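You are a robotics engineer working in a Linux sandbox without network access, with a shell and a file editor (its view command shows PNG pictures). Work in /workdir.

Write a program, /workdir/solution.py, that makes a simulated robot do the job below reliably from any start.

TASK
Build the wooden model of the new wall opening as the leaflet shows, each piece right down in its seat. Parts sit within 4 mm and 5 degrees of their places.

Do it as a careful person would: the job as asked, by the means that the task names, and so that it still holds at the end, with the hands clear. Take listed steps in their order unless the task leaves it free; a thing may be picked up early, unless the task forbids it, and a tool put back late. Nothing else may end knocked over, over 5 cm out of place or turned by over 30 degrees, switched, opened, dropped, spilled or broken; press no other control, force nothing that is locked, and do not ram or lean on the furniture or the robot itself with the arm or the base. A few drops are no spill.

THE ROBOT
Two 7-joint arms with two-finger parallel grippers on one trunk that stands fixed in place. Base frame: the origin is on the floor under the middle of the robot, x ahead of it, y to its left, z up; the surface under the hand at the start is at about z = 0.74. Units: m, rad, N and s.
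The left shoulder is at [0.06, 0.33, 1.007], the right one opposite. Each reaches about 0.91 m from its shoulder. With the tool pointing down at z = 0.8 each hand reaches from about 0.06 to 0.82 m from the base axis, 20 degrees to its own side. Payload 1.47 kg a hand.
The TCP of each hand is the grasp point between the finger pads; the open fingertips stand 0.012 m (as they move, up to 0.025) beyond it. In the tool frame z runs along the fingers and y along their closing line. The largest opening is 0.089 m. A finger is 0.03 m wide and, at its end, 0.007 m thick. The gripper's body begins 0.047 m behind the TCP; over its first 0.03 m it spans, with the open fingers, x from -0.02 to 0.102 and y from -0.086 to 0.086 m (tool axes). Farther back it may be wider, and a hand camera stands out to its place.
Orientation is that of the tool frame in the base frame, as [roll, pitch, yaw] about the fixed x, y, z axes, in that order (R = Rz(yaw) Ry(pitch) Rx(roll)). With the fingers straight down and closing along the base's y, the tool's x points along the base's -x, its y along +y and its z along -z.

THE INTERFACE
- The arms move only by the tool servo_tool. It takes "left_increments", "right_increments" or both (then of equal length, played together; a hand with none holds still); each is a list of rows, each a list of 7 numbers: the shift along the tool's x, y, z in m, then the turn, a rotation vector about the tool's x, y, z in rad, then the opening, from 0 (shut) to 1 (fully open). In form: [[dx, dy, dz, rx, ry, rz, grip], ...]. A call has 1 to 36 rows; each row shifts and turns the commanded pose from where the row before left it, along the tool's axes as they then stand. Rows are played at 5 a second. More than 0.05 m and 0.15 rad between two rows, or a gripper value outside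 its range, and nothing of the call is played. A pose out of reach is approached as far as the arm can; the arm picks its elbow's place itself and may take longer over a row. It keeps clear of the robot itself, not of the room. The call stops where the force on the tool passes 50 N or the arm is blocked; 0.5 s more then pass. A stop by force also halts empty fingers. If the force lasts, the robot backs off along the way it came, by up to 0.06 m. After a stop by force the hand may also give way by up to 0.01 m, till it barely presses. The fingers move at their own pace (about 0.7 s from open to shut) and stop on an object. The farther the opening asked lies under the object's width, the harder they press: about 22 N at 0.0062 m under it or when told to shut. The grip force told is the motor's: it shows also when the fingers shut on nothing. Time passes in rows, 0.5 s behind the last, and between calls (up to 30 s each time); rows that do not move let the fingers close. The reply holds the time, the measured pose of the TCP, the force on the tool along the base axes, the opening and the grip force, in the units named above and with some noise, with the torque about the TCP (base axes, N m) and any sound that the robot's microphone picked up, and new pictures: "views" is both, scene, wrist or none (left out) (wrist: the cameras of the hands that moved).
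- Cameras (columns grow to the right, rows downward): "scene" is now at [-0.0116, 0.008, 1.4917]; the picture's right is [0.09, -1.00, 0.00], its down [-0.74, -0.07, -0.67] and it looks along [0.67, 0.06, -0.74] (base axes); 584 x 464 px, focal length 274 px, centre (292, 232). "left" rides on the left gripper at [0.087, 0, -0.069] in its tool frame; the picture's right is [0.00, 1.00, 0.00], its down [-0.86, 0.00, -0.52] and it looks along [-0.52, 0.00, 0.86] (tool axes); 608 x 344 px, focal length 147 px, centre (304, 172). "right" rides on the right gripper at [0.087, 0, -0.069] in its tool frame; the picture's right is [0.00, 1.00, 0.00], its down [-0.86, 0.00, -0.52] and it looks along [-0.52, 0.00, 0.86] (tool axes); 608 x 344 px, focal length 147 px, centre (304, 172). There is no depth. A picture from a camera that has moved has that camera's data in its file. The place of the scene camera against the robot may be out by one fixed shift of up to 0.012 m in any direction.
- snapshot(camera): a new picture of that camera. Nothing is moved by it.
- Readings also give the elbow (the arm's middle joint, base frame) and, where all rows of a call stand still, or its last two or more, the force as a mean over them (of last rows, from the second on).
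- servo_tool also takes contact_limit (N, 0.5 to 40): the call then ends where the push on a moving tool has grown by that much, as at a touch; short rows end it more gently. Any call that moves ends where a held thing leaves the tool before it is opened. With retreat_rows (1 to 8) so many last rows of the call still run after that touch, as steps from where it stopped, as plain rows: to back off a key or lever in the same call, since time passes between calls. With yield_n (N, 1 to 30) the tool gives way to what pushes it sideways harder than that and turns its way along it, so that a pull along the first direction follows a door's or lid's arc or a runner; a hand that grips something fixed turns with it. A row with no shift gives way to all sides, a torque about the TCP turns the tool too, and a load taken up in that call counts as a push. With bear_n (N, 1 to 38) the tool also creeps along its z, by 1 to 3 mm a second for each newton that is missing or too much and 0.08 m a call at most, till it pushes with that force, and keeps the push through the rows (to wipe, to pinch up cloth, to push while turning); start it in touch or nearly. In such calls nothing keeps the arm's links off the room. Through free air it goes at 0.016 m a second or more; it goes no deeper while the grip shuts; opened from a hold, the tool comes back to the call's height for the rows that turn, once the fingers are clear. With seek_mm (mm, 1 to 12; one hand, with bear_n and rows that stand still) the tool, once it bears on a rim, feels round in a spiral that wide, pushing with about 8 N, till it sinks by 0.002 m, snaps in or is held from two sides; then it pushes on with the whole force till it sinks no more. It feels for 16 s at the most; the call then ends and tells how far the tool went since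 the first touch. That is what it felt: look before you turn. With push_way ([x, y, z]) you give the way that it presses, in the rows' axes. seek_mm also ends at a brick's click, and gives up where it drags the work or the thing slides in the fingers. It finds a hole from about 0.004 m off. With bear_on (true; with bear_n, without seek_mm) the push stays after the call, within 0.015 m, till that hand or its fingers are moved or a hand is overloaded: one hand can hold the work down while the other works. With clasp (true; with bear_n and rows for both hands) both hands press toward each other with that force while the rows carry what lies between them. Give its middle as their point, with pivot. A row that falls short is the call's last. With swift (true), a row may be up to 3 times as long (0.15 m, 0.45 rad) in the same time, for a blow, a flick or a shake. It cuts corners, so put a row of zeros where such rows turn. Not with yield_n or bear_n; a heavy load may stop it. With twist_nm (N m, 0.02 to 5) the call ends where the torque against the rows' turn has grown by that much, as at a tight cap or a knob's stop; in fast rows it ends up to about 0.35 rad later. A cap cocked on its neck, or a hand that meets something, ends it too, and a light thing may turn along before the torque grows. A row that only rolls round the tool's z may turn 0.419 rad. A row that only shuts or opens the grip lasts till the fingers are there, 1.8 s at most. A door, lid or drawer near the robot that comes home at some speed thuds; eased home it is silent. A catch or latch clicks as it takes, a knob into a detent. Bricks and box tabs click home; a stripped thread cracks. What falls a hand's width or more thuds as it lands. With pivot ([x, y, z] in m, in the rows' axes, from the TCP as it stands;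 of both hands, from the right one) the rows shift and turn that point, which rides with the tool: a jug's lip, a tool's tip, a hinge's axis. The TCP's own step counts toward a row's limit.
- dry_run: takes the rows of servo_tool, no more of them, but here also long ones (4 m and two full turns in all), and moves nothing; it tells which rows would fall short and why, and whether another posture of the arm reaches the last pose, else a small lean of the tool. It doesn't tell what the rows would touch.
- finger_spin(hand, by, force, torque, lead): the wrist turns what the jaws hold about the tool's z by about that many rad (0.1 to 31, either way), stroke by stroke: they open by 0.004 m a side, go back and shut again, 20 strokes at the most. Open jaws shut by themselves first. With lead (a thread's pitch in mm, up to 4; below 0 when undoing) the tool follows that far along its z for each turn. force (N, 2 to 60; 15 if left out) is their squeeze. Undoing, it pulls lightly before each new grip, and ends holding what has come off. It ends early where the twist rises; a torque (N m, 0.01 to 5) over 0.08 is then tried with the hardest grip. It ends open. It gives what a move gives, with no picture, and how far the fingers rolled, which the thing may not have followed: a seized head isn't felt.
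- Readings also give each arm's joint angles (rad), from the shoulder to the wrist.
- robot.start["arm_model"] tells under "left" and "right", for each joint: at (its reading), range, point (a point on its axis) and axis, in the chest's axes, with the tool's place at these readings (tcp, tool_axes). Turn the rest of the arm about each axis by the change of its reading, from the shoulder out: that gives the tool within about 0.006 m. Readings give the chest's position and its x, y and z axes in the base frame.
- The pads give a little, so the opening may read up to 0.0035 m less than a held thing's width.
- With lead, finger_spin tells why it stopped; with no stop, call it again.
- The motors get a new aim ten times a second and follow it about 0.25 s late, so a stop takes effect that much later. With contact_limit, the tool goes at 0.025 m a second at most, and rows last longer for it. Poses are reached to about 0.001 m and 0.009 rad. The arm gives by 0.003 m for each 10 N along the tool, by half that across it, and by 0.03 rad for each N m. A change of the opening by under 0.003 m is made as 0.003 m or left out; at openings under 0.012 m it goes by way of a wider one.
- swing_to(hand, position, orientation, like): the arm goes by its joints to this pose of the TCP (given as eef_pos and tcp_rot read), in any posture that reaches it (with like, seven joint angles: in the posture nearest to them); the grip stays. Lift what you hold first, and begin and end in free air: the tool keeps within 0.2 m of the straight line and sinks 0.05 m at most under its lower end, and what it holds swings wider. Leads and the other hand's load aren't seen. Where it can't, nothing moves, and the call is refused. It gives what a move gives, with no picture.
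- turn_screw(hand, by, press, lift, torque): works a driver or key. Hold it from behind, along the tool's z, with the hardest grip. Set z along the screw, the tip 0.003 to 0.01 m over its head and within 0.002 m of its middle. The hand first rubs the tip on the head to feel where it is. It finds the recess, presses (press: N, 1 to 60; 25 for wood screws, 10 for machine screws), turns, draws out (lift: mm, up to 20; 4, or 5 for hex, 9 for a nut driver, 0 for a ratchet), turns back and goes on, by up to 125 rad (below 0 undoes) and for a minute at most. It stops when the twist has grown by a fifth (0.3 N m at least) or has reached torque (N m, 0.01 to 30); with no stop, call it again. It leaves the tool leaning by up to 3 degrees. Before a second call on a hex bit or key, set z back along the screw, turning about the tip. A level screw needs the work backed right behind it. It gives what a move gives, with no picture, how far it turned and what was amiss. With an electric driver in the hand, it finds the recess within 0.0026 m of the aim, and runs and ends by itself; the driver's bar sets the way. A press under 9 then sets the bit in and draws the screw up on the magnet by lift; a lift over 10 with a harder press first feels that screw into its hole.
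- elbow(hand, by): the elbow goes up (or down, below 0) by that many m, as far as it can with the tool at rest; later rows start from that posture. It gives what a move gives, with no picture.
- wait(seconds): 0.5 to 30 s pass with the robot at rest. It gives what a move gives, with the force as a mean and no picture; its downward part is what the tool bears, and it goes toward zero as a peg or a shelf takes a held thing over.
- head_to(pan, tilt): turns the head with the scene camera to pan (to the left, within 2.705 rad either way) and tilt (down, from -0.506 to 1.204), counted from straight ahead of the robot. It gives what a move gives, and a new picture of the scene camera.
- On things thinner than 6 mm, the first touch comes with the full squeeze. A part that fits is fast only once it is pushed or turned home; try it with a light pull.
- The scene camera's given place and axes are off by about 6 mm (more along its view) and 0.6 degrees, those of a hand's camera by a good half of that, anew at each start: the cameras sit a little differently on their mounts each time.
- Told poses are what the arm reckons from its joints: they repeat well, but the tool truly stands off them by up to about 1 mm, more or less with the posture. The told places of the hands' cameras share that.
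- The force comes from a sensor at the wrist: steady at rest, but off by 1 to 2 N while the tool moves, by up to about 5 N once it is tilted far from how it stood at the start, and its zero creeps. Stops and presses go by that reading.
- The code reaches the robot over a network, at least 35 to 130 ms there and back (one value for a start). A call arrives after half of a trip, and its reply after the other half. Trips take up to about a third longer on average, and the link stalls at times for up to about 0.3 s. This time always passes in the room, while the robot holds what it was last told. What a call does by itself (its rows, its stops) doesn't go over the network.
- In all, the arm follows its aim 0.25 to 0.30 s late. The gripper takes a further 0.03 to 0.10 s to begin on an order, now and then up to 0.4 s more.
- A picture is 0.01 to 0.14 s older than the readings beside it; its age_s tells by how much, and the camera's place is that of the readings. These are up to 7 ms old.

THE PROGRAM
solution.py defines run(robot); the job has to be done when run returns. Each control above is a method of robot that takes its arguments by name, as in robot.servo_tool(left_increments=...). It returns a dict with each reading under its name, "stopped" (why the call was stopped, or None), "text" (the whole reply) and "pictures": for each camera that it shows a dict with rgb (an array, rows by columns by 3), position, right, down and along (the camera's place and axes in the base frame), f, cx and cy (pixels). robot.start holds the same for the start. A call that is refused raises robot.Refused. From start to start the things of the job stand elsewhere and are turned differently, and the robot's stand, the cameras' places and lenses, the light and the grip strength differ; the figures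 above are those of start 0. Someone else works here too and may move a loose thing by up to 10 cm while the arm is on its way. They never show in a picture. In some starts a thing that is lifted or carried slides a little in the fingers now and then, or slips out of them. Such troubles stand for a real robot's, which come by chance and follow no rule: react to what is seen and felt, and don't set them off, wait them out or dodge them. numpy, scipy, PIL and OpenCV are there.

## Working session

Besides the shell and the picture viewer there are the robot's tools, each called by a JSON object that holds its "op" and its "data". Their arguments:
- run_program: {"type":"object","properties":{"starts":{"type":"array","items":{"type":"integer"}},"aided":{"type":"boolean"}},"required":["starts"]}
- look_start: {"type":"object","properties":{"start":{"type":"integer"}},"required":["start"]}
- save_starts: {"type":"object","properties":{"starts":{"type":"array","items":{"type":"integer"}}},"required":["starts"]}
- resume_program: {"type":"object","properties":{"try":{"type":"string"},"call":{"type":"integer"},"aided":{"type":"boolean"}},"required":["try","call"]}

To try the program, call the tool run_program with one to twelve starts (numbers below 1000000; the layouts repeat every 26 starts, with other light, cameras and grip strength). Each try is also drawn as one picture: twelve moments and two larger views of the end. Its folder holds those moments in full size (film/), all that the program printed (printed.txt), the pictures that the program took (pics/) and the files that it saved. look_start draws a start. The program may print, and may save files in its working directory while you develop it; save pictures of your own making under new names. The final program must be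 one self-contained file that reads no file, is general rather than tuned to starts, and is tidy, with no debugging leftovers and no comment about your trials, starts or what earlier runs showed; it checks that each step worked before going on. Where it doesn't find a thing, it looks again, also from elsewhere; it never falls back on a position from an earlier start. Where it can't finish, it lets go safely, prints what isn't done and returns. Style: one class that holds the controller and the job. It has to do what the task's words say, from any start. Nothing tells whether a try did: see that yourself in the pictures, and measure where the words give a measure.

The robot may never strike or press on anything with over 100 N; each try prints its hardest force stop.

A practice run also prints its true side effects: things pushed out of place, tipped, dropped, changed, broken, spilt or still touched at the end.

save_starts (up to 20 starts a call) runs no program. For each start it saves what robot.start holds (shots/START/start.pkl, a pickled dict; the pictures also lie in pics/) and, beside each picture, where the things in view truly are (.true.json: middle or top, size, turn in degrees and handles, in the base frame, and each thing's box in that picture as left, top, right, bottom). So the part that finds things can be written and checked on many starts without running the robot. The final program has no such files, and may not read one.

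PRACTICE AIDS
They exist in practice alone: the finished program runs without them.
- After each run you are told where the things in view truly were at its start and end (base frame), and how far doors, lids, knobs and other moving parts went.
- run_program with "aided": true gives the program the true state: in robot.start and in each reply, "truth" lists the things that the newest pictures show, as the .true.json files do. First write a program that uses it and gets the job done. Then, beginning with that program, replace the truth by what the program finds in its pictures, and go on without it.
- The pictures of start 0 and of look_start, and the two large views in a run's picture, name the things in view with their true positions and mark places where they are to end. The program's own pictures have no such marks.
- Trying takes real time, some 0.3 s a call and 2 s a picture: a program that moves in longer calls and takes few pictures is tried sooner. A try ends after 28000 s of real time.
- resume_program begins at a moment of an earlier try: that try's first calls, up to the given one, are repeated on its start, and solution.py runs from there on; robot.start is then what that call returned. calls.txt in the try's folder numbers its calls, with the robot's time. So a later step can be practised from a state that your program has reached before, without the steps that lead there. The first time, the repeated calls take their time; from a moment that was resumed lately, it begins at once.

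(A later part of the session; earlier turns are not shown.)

{"op": "run_program", "data": {"starts": [1,2,3,5,6,7,8,9,10,11,12,13], "aided": true}}

```text
start 1: the program ran to its end; ended at 32 s after 14 calls; force stops 0; side effects: none; picture: runs/009_start1/film.png
truly, at the start (base frame, m): model floor and wall middle [0.702, -0.066, 0.859], turned -88.0 degrees; long model stud middle [0.719, -0.364, 0.849], turned -91.0 degrees; long model stud middle [0.721, -0.3, 0.849], turned -91.0 degrees; long model stud middle [0.663, -0.363, 0.849], turned -91.0 degrees; long model stud middle [0.665, -0.299, 0.849], turned -91.0 degrees; model jack stud middle [0.607, -0.362, 0.814], turned -91.0 degrees; model jack stud middle [0.609, -0.298, 0.814], turned -91.0 degrees; short model stud middle [0.551, -0.361, 0.771], turned -91.0 degrees; short model stud middle [0.553, -0.297, 0.771], turned -91.0 degrees; short model stud middle [0.497, -0.296, 0.771], turned -91.0 degrees; model header middle [0.536, 0.458, 0.754], turned -144.0 degrees; model top plate middle [0.541, -0.065, 0.756], turned -104.0 degrees; model joist middle [0.421, 0.31, 0.751], turned -24.0 degrees; model joist middle [0.353, 0.068, 0.751], turned 78.0 degrees; model joist middle [0.594, 0.19, 0.751], turned -27.0 degrees; model joist middle [0.565, 0.3, 0.751], turned 69.0 degrees
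truly, at the end (base frame, m): model floor and wall middle [0.702, -0.066, 0.859], turned -88.0 degrees; long model stud middle [0.719, -0.364, 0.849], turned -91.0 degrees; long model stud middle [0.721, -0.3, 0.849], turned -91.0 degrees; long model stud middle [0.663, -0.363, 0.849], turned -91.0 degrees; long model stud middle [0.665, -0.299, 0.849], turned -91.0 degrees; model jack stud middle [0.607, -0.362, 0.814], turned -91.0 degrees; model jack stud middle [0.609, -0.298, 0.814], turned -91.0 degrees; short model stud middle [0.551, -0.361, 0.771], turned -91.0 degrees; short model stud middle [0.553, -0.297, 0.771], turned -91.0 degrees; short model stud middle [0.497, -0.296, 0.771], turned -91.0 degrees; model header middle [0.536, 0.458, 0.754], turned -144.0 degrees; model top plate middle [0.541, -0.065, 0.756], turned -104.0 degrees; model joist middle [0.421, 0.31, 0.751], turned -24.0 degrees; model joist middle [0.353, 0.068, 0.751], turned 78.0 degrees; model joist middle [0.594, 0.19, 0.751], turned -27.0 degrees; model joist middle [0.565, 0.3, 0.751], turned 69.0 degrees

start 2: the program ran to its end; ended at 34 s after 14 calls; force stops 0; side effects: none; picture: runs/009_start2/film.png
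truly, at the start (base frame, m): model floor and wall middle [0.658, -0.097, 0.859], turned -90.0 degrees; long model stud middle [0.74, -0.434, 0.849], turned -99.0 degrees; long model stud middle [0.75, -0.371, 0.849], turned -99.0 degrees; long model stud middle [0.685, -0.425, 0.849], turned -99.0 degrees; long model stud middle [0.695, -0.362, 0.849], turned -99.0 degrees; model jack stud middle [0.629, -0.416, 0.814], turned -99.0 degrees; model jack stud middle [0.639, -0.353, 0.814], turned -99.0 degrees; short model stud middle [0.574, -0.407, 0.771], turned -99.0 degrees; short model stud middle [0.584, -0.344, 0.771], turned -99.0 degrees; short model stud middle [0.529, -0.335, 0.771], turned -99.0 degrees; model header middle [0.649, 0.19, 0.754], turned -74.0 degrees; model top plate middle [0.405, -0.033, 0.756], turned -133.0 degrees; model joist middle [0.532, 0.171, 0.751], turned 18.0 degrees; model joist middle [0.414, 0.176, 0.751], turned -46.0 degrees; model joist middle [0.431, 0.28, 0.751], turned -102.0 degrees; model joist middle [0.434, 0.431, 0.751], turned -91.0 degrees
truly, at the end (base frame, m): model floor and wall middle [0.658, -0.097, 0.859], turned -90.0 degrees; long model stud middle [0.74, -0.434, 0.849], turned -99.0 degrees; long model stud middle [0.75, -0.371, 0.849], turned -99.0 degrees; long model stud middle [0.685, -0.425, 0.849], turned -99.0 degrees; long model stud middle [0.695, -0.362, 0.849], turned -99.0 degrees; model jack stud middle [0.629, -0.416, 0.814], turned -99.0 degrees; model jack stud middle [0.639, -0.353, 0.814], turned -99.0 degrees; short model stud middle [0.574, -0.407, 0.771], turned -99.0 degrees; short model stud middle [0.584, -0.344, 0.771], turned -99.0 degrees; short model stud middle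 [0.529, -0.335, 0.771], turned -99.0 degrees; model header middle [0.649, 0.19, 0.754], turned -74.0 degrees; model top plate middle [0.405, -0.033, 0.756], turned -133.0 degrees; model joist middle [0.532, 0.171, 0.751], turned 18.0 degrees; model joist middle [0.414, 0.176, 0.751], turned -46.0 degrees; model joist middle [0.777, -0.047, 0.751], turned -177.0 degrees; model joist middle [0.431, 0.28, 0.751], turned -102.0 degrees

start 3: the program ran to its end; ended at 34 s after 14 calls; force stops 0; side effects: none; picture: runs/009_start3/film.png
truly, at the start (base frame, m): model floor and wall middle [0.619, -0.104, 0.859], turned 84.0 degrees; long model stud middle [0.798, -0.436, 0.849], turned -91.0 degrees; long model stud middle [0.8, -0.372, 0.849], turned -91.0 degrees; long model stud middle [0.742, -0.435, 0.849], turned -91.0 degrees; long model stud middle [0.744, -0.371, 0.849], turned -91.0 degrees; model jack stud middle [0.686, -0.434, 0.814], turned -91.0 degrees; model jack stud middle [0.688, -0.37, 0.814], turned -91.0 degrees; short model stud middle [0.63, -0.433, 0.771], turned -91.0 degrees; short model stud middle [0.632, -0.369, 0.771], turned -91.0 degrees; short model stud middle [0.576, -0.367, 0.771], turned -91.0 degrees; model header middle [0.86, -0.077, 0.754], turned -89.0 degrees; model top plate middle [0.429, -0.154, 0.756], turned -100.0 degrees; model joist middle [0.517, 0.101, 0.751], turned -91.0 degrees; model joist middle [0.527, 0.153, 0.751], turned -89.0 degrees; model joist middle [0.582, 0.187, 0.751], turned 87.0 degrees; model joist middle [0.437, 0.205, 0.751], turned -72.0 degrees
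truly, at the end (base frame, m): model floor and wall middle [0.619, -0.104, 0.859], turned 84.0 degrees; long model stud middle [0.798, -0.436, 0.849], turned -91.0 degrees; long model stud middle [0.8, -0.372, 0.849], turned -91.0 degrees; long model stud middle [0.742, -0.435, 0.849], turned -91.0 degrees; long model stud middle [0.744, -0.371, 0.849], turned -91.0 degrees; model jack stud middle [0.686, -0.434, 0.814], turned -91.0 degrees; model jack stud middle [0.688, -0.37, 0.814], turned -91.0 degrees; short model stud middle [0.63, -0.433, 0.771], turned -91.0 degrees; short model stud middle [0.632, -0.369, 0.771], turned -91.0 degrees; short model stud middle [0.576, -0.367, 0.771], turned -91.0 degrees; model header middle [0.86, -0.077, 0.754], turned -89.0 degrees; model top plate middle [0.429, -0.154, 0.756], turned -100.0 degrees; model joist middle [0.517, 0.101, 0.751], turned -91.0 degrees; model joist middle [0.527, 0.153, 0.751], turned -89.0 degrees; model joist middle [0.582, 0.187, 0.751], turned 87.0 degrees; model joist middle [0.437, 0.205, 0.751], turned -72.0 degrees

start 5: the program ran to its end; ended at 30 s after 14 calls; force stops 0; side effects: none; picture: runs/009_start5/film.png
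truly, at the start (base frame, m): model floor and wall middle [0.637, -0.098, 0.859], turned -92.0 degrees; long model stud middle [0.766, -0.375, 0.849], turned -89.0 degrees; long model stud middle [0.765, -0.311, 0.849], turned -89.0 degrees; long model stud middle [0.71, -0.375, 0.849], turned -89.0 degrees; long model stud middle [0.709, -0.311, 0.849], turned -89.0 degrees; model jack stud middle [0.654, -0.376, 0.814], turned -89.0 degrees; model jack stud middle [0.653, -0.312, 0.814], turned -89.0 degrees; short model stud middle [0.598, -0.377, 0.771], turned -89.0 degrees; short model stud middle [0.597, -0.313, 0.771], turned -89.0 degrees; short model stud middle [0.541, -0.314, 0.771], turned -89.0 degrees; model header middle [0.693, 0.248, 0.754], turned 103.0 degrees; model top plate middle [0.439, -0.136, 0.756], turned -82.0 degrees; model joist middle [0.52, 0.137, 0.751], turned 78.0 degrees; model joist middle [0.566, 0.229, 0.751], turned -109.0 degrees; model joist middle [0.407, 0.338, 0.751], turned 24.0 degrees; model joist middle [0.585, 0.347, 0.751], turned -146.0 degrees
truly, at the end (base frame, m): model floor and wall middle [0.637, -0.098, 0.859], turned -92.0 degrees; long model stud middle [0.766, -0.375, 0.849], turned -89.0 degrees; long model stud middle [0.765, -0.311, 0.849], turned -89.0 degrees; long model stud middle [0.71, -0.375, 0.849], turned -89.0 degrees; long model stud middle [0.709, -0.311, 0.849], turned -89.0 degrees; model jack stud middle [0.654, -0.376, 0.814], turned -89.0 degrees; model jack stud middle [0.653, -0.312, 0.814], turned -89.0 degrees; short model stud middle [0.598, -0.377, 0.771], turned -89.0 degrees; short model stud middle [0.597, -0.313, 0.771], turned -89.0 degrees; short model stud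 middle [0.541, -0.314, 0.771], turned -89.0 degrees; model header middle [0.693, 0.248, 0.754], turned 103.0 degrees; model top plate middle [0.439, -0.136, 0.756], turned -82.0 degrees; model joist middle [0.813, -0.075, 0.751], turned 14.0 degrees; model joist middle [0.52, 0.137, 0.751], turned 78.0 degrees; model joist middle [0.566, 0.229, 0.751], turned -109.0 degrees; model joist middle [0.407, 0.338, 0.751], turned 24.0 degrees

start 6: the program ran to its end; ended at 31 s after 14 calls; force stops 0; side effects: none; picture: runs/009_start6/film.png
truly, at the start (base frame, m): model floor and wall middle [0.765, -0.074, 0.859], turned 50.0 degrees; long model stud middle [0.732, -0.394, 0.849], turned -84.0 degrees; long model stud middle [0.725, -0.331, 0.849], turned -84.0 degrees; long model stud middle [0.676, -0.4, 0.849], turned -84.0 degrees; long model stud middle [0.669, -0.336, 0.849], turned -84.0 degrees; model jack stud middle [0.62, -0.406, 0.814], turned -84.0 degrees; model jack stud middle [0.614, -0.342, 0.814], turned -84.0 degrees; short model stud middle [0.565, -0.412, 0.771], turned -84.0 degrees; short model stud middle [0.558, -0.348, 0.771], turned -84.0 degrees; short model stud middle [0.502, -0.354, 0.771], turned -84.0 degrees; model header middle [0.724, 0.218, 0.754], turned -89.0 degrees; model top plate middle [0.428, -0.071, 0.756], turned 122.0 degrees; model joist middle [0.503, 0.134, 0.751], turned 89.0 degrees; model joist middle [0.462, 0.276, 0.751], turned 92.0 degrees; model joist middle [0.667, 0.344, 0.751], turned 80.0 degrees; model joist middle [0.436, 0.325, 0.751], turned 91.0 degrees
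truly, at the end (base frame, m): model floor and wall middle [0.765, -0.074, 0.859], turned 50.0 degrees; long model stud middle [0.732, -0.394, 0.849], turned -84.0 degrees; long model stud middle [0.725, -0.331, 0.849], turned -84.0 degrees; long model stud middle [0.676, -0.4, 0.849], turned -84.0 degrees; long model stud middle [0.669, -0.336, 0.849], turned -84.0 degrees; model jack stud middle [0.62, -0.406, 0.814], turned -84.0 degrees; model jack stud middle [0.614, -0.342, 0.814], turned -84.0 degrees; short model stud middle [0.565, -0.412, 0.771], turned -84.0 degrees; short model stud middle [0.558, -0.348, 0.771], turned -84.0 degrees; short model stud middle [0.502, -0.354, 0.771], turned -84.0 degrees; model header middle [0.724, 0.218, 0.754], turned -89.0 degrees; model top plate middle [0.428, -0.071, 0.756], turned 122.0 degrees; model joist middle [0.503, 0.134, 0.751], turned 89.0 degrees; model joist middle [0.462, 0.276, 0.751], turned 92.0 degrees; model joist middle [0.667, 0.344, 0.751], turned 80.0 degrees; model joist middle [0.436, 0.325, 0.751], turned 91.0 degrees

start 7: the program ran to its end; ended at 32 s after 14 calls; force stops 0; side effects: none; picture: runs/009_start7/film.png
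truly, at the start (base frame, m): model floor and wall middle [0.773, -0.064, 0.859], turned 23.0 degrees; long model stud middle [0.752, -0.387, 0.849], turned -97.0 degrees; long model stud middle [0.759, -0.323, 0.849], turned -97.0 degrees; long model stud middle [0.696, -0.38, 0.849], turned -97.0 degrees; long model stud middle [0.704, -0.316, 0.849], turned -97.0 degrees; model jack stud middle [0.641, -0.373, 0.814], turned -97.0 degrees; model jack stud middle [0.648, -0.31, 0.814], turned -97.0 degrees; short model stud middle [0.585, -0.367, 0.771], turned -97.0 degrees; short model stud middle [0.593, -0.303, 0.771], turned -97.0 degrees; short model stud middle [0.537, -0.296, 0.771], turned -97.0 degrees; model header middle [0.702, 0.23, 0.754], turned -71.0 degrees; model top plate middle [0.52, -0.071, 0.756], turned -84.0 degrees; model joist middle [0.395, -0.168, 0.751], turned -130.0 degrees; model joist middle [0.571, 0.152, 0.751], turned -96.0 degrees; model joist middle [0.561, 0.258, 0.751], turned 136.0 degrees; model joist middle [0.632, 0.381, 0.751], turned -50.0 degrees
truly, at the end (base frame, m): model floor and wall middle [0.773, -0.064, 0.859], turned 23.0 degrees; long model stud middle [0.752, -0.387, 0.849], turned -97.0 degrees; long model stud middle [0.759, -0.323, 0.849], turned -97.0 degrees; long model stud middle [0.696, -0.38, 0.849], turned -97.0 degrees; long model stud middle [0.704, -0.316, 0.849], turned -97.0 degrees; model jack stud middle [0.641, -0.373, 0.814], turned -97.0 degrees; model jack stud middle [0.648, -0.31, 0.814], turned -97.0 degrees; short model stud middle [0.585, -0.367, 0.771], turned -97.0 degrees; short model stud middle [0.593, -0.303, 0.771], turned -97.0 degrees; short model stud middle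 [0.537, -0.296, 0.771], turned -97.0 degrees; model header middle [0.702, 0.23, 0.754], turned -71.0 degrees; model top plate middle [0.52, -0.071, 0.756], turned -84.0 degrees; model joist middle [0.395, -0.168, 0.751], turned -130.0 degrees; model joist middle [0.571, 0.152, 0.751], turned -96.0 degrees; model joist middle [0.561, 0.258, 0.751], turned 136.0 degrees; model joist middle [0.632, 0.381, 0.751], turned -50.0 degrees

start 8: the program ran to its end; ended at 35 s after 14 calls; force stops 0; side effects: none; picture: runs/009_start8/film.png
truly, at the start (base frame, m): model floor and wall middle [0.619, -0.087, 0.859], turned -89.0 degrees; long model stud middle [0.777, -0.402, 0.849], turned -83.0 degrees; long model stud middle [0.769, -0.339, 0.849], turned -83.0 degrees; long model stud middle [0.722, -0.409, 0.849], turned -83.0 degrees; long model stud middle [0.714, -0.346, 0.849], turned -83.0 degrees; model jack stud middle [0.666, -0.416, 0.814], turned -83.0 degrees; model jack stud middle [0.658, -0.352, 0.814], turned -83.0 degrees; short model stud middle [0.61, -0.423, 0.771], turned -83.0 degrees; short model stud middle [0.603, -0.359, 0.771], turned -83.0 degrees; short model stud middle [0.547, -0.366, 0.771], turned -83.0 degrees; model header middle [0.684, 0.221, 0.754], turned -97.0 degrees; model top plate middle [0.491, -0.084, 0.756], turned -88.0 degrees; model joist middle [0.401, -0.039, 0.751], turned 7.0 degrees; model joist middle [0.487, 0.17, 0.751], turned 123.0 degrees; model joist middle [0.388, 0.41, 0.751], turned 50.0 degrees; model joist middle [0.522, 0.29, 0.751], turned 54.0 degrees
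truly, at the end (base frame, m): model floor and wall middle [0.619, -0.087, 0.859], turned -89.0 degrees; long model stud middle [0.777, -0.402, 0.849], turned -83.0 degrees; long model stud middle [0.769, -0.339, 0.849], turned -83.0 degrees; long model stud middle [0.722, -0.409, 0.849], turned -83.0 degrees; long model stud middle [0.714, -0.346, 0.849], turned -83.0 degrees; model jack stud middle [0.666, -0.416, 0.814], turned -83.0 degrees; model jack stud middle [0.658, -0.352, 0.814], turned -83.0 degrees; short model stud middle [0.61, -0.423, 0.771], turned -83.0 degrees; short model stud middle [0.603, -0.359, 0.771], turned -83.0 degrees; short model stud middle [0.547, -0.366, 0.771], turned -83.0 degrees; model header middle [0.684, 0.221, 0.754], turned -97.0 degrees; model top plate middle [0.491, -0.084, 0.756], turned -88.0 degrees; model joist middle [0.774, -0.096, 0.751], turned -27.0 degrees; model joist middle [0.401, -0.039, 0.751], turned 7.0 degrees; model joist middle [0.487, 0.17, 0.751], turned 123.0 degrees; model joist middle [0.388, 0.41, 0.751], turned 50.0 degrees

start 9: the program ran to its end; ended at 34 s after 14 calls; force stops 0; side effects: none; picture: runs/009_start9/film.png
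truly, at the start (base frame, m): model floor and wall middle [0.614, -0.065, 0.859], turned -85.0 degrees; long model stud middle [0.73, -0.41, 0.849], turned -97.0 degrees; long model stud middle [0.737, -0.346, 0.849], turned -97.0 degrees; long model stud middle [0.674, -0.403, 0.849], turned -97.0 degrees; long model stud middle [0.682, -0.34, 0.849], turned -97.0 degrees; model jack stud middle [0.618, -0.396, 0.814], turned -97.0 degrees; model jack stud middle [0.626, -0.333, 0.814], turned -97.0 degrees; short model stud middle [0.563, -0.389, 0.771], turned -97.0 degrees; short model stud middle [0.571, -0.326, 0.771], turned -97.0 degrees; short model stud middle [0.515, -0.319, 0.771], turned -97.0 degrees; model header middle [0.696, 0.265, 0.754], turned -94.0 degrees; model top plate middle [0.361, -0.005, 0.756], turned -99.0 degrees; model joist middle [0.67, 0.152, 0.751], turned 91.0 degrees; model joist middle [0.529, 0.245, 0.751], turned -97.0 degrees; model joist middle [0.585, 0.293, 0.751], turned -79.0 degrees; model joist middle [0.458, 0.2, 0.751], turned 84.0 degrees
truly, at the end (base frame, m): model floor and wall middle [0.614, -0.065, 0.859], turned -85.0 degrees; long model stud middle [0.73, -0.41, 0.849], turned -97.0 degrees; long model stud middle [0.737, -0.346, 0.849], turned -97.0 degrees; long model stud middle [0.674, -0.403, 0.849], turned -97.0 degrees; long model stud middle [0.682, -0.34, 0.849], turned -97.0 degrees; model jack stud middle [0.618, -0.396, 0.814], turned -97.0 degrees; model jack stud middle [0.626, -0.333, 0.814], turned -97.0 degrees; short model stud middle [0.563, -0.389, 0.771], turned -97.0 degrees; short model stud middle [0.571, -0.326, 0.771], turned -97.0 degrees; short model stud middle [0.515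, -0.319, 0.771], turned -97.0 degrees; model header middle [0.696, 0.265, 0.754], turned -94.0 degrees; model top plate middle [0.361, -0.005, 0.756], turned -99.0 degrees; model joist middle [0.67, 0.152, 0.751], turned 91.0 degrees; model joist middle [0.785, -0.129, 0.751], turned 27.0 degrees; model joist middle [0.529, 0.245, 0.751], turned -97.0 degrees; model joist middle [0.585, 0.293, 0.751], turned -79.0 degrees

start 10: the program ran to its end; ended at 32 s after 14 calls; force stops 0; side effects: none; picture: runs/009_start10/film.png
truly, at the start (base frame, m): model floor and wall middle [0.791, 0.029, 0.859], turned 85.0 degrees; long model stud middle [0.704, -0.293, 0.849], turned -87.0 degrees; long model stud middle [0.701, -0.229, 0.849], turned -87.0 degrees; long model stud middle [0.648, -0.295, 0.849], turned -87.0 degrees; long model stud middle [0.645, -0.232, 0.849], turned -87.0 degrees; model jack stud middle [0.592, -0.298, 0.814], turned -87.0 degrees; model jack stud middle [0.589, -0.234, 0.814], turned -87.0 degrees; short model stud middle [0.536, -0.3, 0.771], turned -87.0 degrees; short model stud middle [0.533, -0.236, 0.771], turned -87.0 degrees; short model stud middle [0.477, -0.239, 0.771], turned -87.0 degrees; model header middle [0.686, 0.363, 0.754], turned -96.0 degrees; model top plate middle [0.501, -0.142, 0.756], turned 179.0 degrees; model joist middle [0.529, 0.23, 0.751], turned -82.0 degrees; model joist middle [0.538, -0.04, 0.751], turned 165.0 degrees; model joist middle [0.396, 0.514, 0.751], turned -154.0 degrees; model joist middle [0.552, 0.357, 0.751], turned -16.0 degrees
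truly, at the end (base frame, m): model floor and wall middle [0.791, 0.029, 0.859], turned 85.0 degrees; long model stud middle [0.704, -0.293, 0.849], turned -87.0 degrees; long model stud middle [0.701, -0.229, 0.849], turned -87.0 degrees; long model stud middle [0.648, -0.295, 0.849], turned -87.0 degrees; long model stud middle [0.645, -0.232, 0.849], turned -87.0 degrees; model jack stud middle [0.592, -0.298, 0.814], turned -87.0 degrees; model jack stud middle [0.589, -0.234, 0.814], turned -87.0 degrees; short model stud middle [0.536, -0.3, 0.771], turned -87.0 degrees; short model stud middle [0.533, -0.236, 0.771], turned -87.0 degrees; short model stud middle [0.477, -0.239, 0.771], turned -87.0 degrees; model header middle [0.686, 0.363, 0.754], turned -96.0 degrees; model top plate middle [0.501, -0.142, 0.756], turned 179.0 degrees; model joist middle [0.529, 0.23, 0.751], turned -82.0 degrees; model joist middle [0.538, -0.04, 0.751], turned 165.0 degrees; model joist middle [0.396, 0.514, 0.751], turned -154.0 degrees; model joist middle [0.552, 0.357, 0.751], turned -16.0 degrees

start 11: the program ran to its end; ended at 34 s after 14 calls; force stops 0; side effects: none; picture: runs/009_start11/film.png
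truly, at the start (base frame, m): model floor and wall middle [0.739, -0.084, 0.859], turned -92.0 degrees; long model stud middle [0.772, -0.381, 0.849], turned -76.0 degrees; long model stud middle [0.756, -0.319, 0.849], turned -76.0 degrees; long model stud middle [0.718, -0.395, 0.849], turned -76.0 degrees; long model stud middle [0.702, -0.333, 0.849], turned -76.0 degrees; model jack stud middle [0.664, -0.409, 0.814], turned -76.0 degrees; model jack stud middle [0.648, -0.347, 0.814], turned -76.0 degrees; short model stud middle [0.609, -0.422, 0.771], turned -76.0 degrees; short model stud middle [0.594, -0.36, 0.771], turned -76.0 degrees; short model stud middle [0.539, -0.374, 0.771], turned -76.0 degrees; model header middle [0.664, 0.202, 0.754], turned -85.0 degrees; model top plate middle [0.444, -0.208, 0.756], turned 79.0 degrees; model joist middle [0.463, 0.039, 0.751], turned -79.0 degrees; model joist middle [0.523, 0.126, 0.751], turned 114.0 degrees; model joist middle [0.607, -0.108, 0.751], turned 19.0 degrees; model joist middle [0.555, 0.292, 0.751], turned -94.0 degrees
truly, at the end (base frame, m): model floor and wall middle [0.739, -0.084, 0.859], turned -92.0 degrees; long model stud middle [0.772, -0.381, 0.849], turned -76.0 degrees; long model stud middle [0.756, -0.319, 0.849], turned -76.0 degrees; long model stud middle [0.718, -0.395, 0.849], turned -76.0 degrees; long model stud middle [0.702, -0.333, 0.849], turned -76.0 degrees; model jack stud middle [0.664, -0.409, 0.814], turned -76.0 degrees; model jack stud middle [0.648, -0.347, 0.814], turned -76.0 degrees; short model stud middle [0.609, -0.422, 0.771], turned -76.0 degrees; short model stud middle [0.594, -0.36, 0.771], turned -76.0 degrees; short model stud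 middle [0.539, -0.374, 0.771], turned -76.0 degrees; model header middle [0.664, 0.202, 0.754], turned -85.0 degrees; model top plate middle [0.444, -0.208, 0.756], turned 79.0 degrees; model joist middle [0.463, 0.039, 0.751], turned -79.0 degrees; model joist middle [0.523, 0.126, 0.751], turned 114.0 degrees; model joist middle [0.607, -0.108, 0.751], turned 19.0 degrees; model joist middle [0.555, 0.292, 0.751], turned -94.0 degrees

start 12: the program ran to its end; ended at 35 s after 14 calls; force stops 0; side effects: none; picture: runs/009_start12/film.png
truly, at the start (base frame, m): model floor and wall middle [0.619, -0.069, 0.859], turned -90.0 degrees; long model stud middle [0.721, -0.382, 0.849], turned -73.0 degrees; long model stud middle [0.702, -0.321, 0.849], turned -73.0 degrees; long model stud middle [0.668, -0.399, 0.849], turned -73.0 degrees; long model stud middle [0.649, -0.338, 0.849], turned -73.0 degrees; model jack stud middle [0.615, -0.415, 0.814], turned -73.0 degrees; model jack stud middle [0.595, -0.354, 0.814], turned -73.0 degrees; short model stud middle [0.561, -0.432, 0.771], turned -73.0 degrees; short model stud middle [0.542, -0.371, 0.771], turned -73.0 degrees; short model stud middle [0.488, -0.388, 0.771], turned -73.0 degrees; model header middle [0.445, 0.46, 0.754], turned 27.0 degrees; model top plate middle [0.495, -0.058, 0.756], turned -86.0 degrees; model joist middle [0.385, 0.061, 0.751], turned 156.0 degrees; model joist middle [0.686, 0.408, 0.751], turned -178.0 degrees; model joist middle [0.325, 0.236, 0.751], turned -8.0 degrees; model joist middle [0.549, 0.343, 0.751], turned -109.0 degrees
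truly, at the end (base frame, m): model floor and wall middle [0.619, -0.069, 0.859], turned -90.0 degrees; long model stud middle [0.721, -0.382, 0.849], turned -73.0 degrees; long model stud middle [0.702, -0.321, 0.849], turned -73.0 degrees; long model stud middle [0.668, -0.399, 0.849], turned -73.0 degrees; long model stud middle [0.649, -0.338, 0.849], turned -73.0 degrees; model jack stud middle [0.615, -0.415, 0.814], turned -73.0 degrees; model jack stud middle [0.595, -0.354, 0.814], turned -73.0 degrees; short model stud middle [0.561, -0.432, 0.771], turned -73.0 degrees; short model stud middle [0.542, -0.371, 0.771], turned -73.0 degrees; short model stud middle [0.488, -0.388, 0.771], turned -73.0 degrees; model header middle [0.445, 0.46, 0.754], turned 27.0 degrees; model top plate middle [0.495, -0.058, 0.756], turned -86.0 degrees; model joist middle [0.812, 0.013, 0.751], turned 37.0 degrees; model joist middle [0.385, 0.061, 0.751], turned 156.0 degrees; model joist middle [0.686, 0.408, 0.751], turned -178.0 degrees; model joist middle [0.325, 0.236, 0.751], turned -8.0 degrees

start 13: the program ran to its end; ended at 34 s after 14 calls; force stops 0; side effects: none; picture: runs/009_start13/film.png
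truly, at the start (base frame, m): model floor and wall middle [0.647, -0.081, 0.859], turned -92.0 degrees; long model stud middle [0.681, -0.364, 0.849], turned -80.0 degrees; long model stud middle [0.671, -0.301, 0.849], turned -80.0 degrees; long model stud middle [0.626, -0.373, 0.849], turned -80.0 degrees; long model stud middle [0.616, -0.31, 0.849], turned -80.0 degrees; model jack stud middle [0.571, -0.383, 0.814], turned -80.0 degrees; model jack stud middle [0.56, -0.319, 0.814], turned -80.0 degrees; short model stud middle [0.516, -0.392, 0.771], turned -80.0 degrees; short model stud middle [0.505, -0.329, 0.771], turned -80.0 degrees; short model stud middle [0.45, -0.338, 0.771], turned -80.0 degrees; model top plate middle [0.389, -0.091, 0.756], turned 49.0 degrees; model joist middle [0.506, 0.163, 0.751], turned 97.0 degrees; model joist middle [0.424, 0.327, 0.751], turned 146.0 degrees; model joist middle [0.623, 0.215, 0.751], turned -86.0 degrees; model joist middle [0.556, 0.432, 0.751], turned 61.0 degrees; model joist middle [0.631, 0.299, 0.751], turned -119.0 degrees
truly, at the end (base frame, m): model floor and wall middle [0.647, -0.081, 0.859], turned -92.0 degrees; long model stud middle [0.681, -0.364, 0.849], turned -80.0 degrees; long model stud middle [0.671, -0.301, 0.849], turned -80.0 degrees; long model stud middle [0.626, -0.373, 0.849], turned -80.0 degrees; long model stud middle [0.616, -0.31, 0.849], turned -80.0 degrees; model jack stud middle [0.571, -0.383, 0.814], turned -80.0 degrees; model jack stud middle [0.56, -0.319, 0.814], turned -80.0 degrees; short model stud middle [0.516, -0.392, 0.771], turned -80.0 degrees; short model stud middle [0.505, -0.329, 0.771], turned -80.0 degrees; short model stud middle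 [0.45, -0.338, 0.771], turned -80.0 degrees; model header middle [0.807, -0.041, 0.754], turned 106.0 degrees; model top plate middle [0.389, -0.091, 0.756], turned 49.0 degrees; model joist middle [0.506, 0.163, 0.751], turned 97.0 degrees; model joist middle [0.424, 0.327, 0.751], turned 146.0 degrees; model joist middle [0.623, 0.215, 0.751], turned -86.0 degrees; model joist middle [0.556, 0.432, 0.751], turned 61.0 degrees
```

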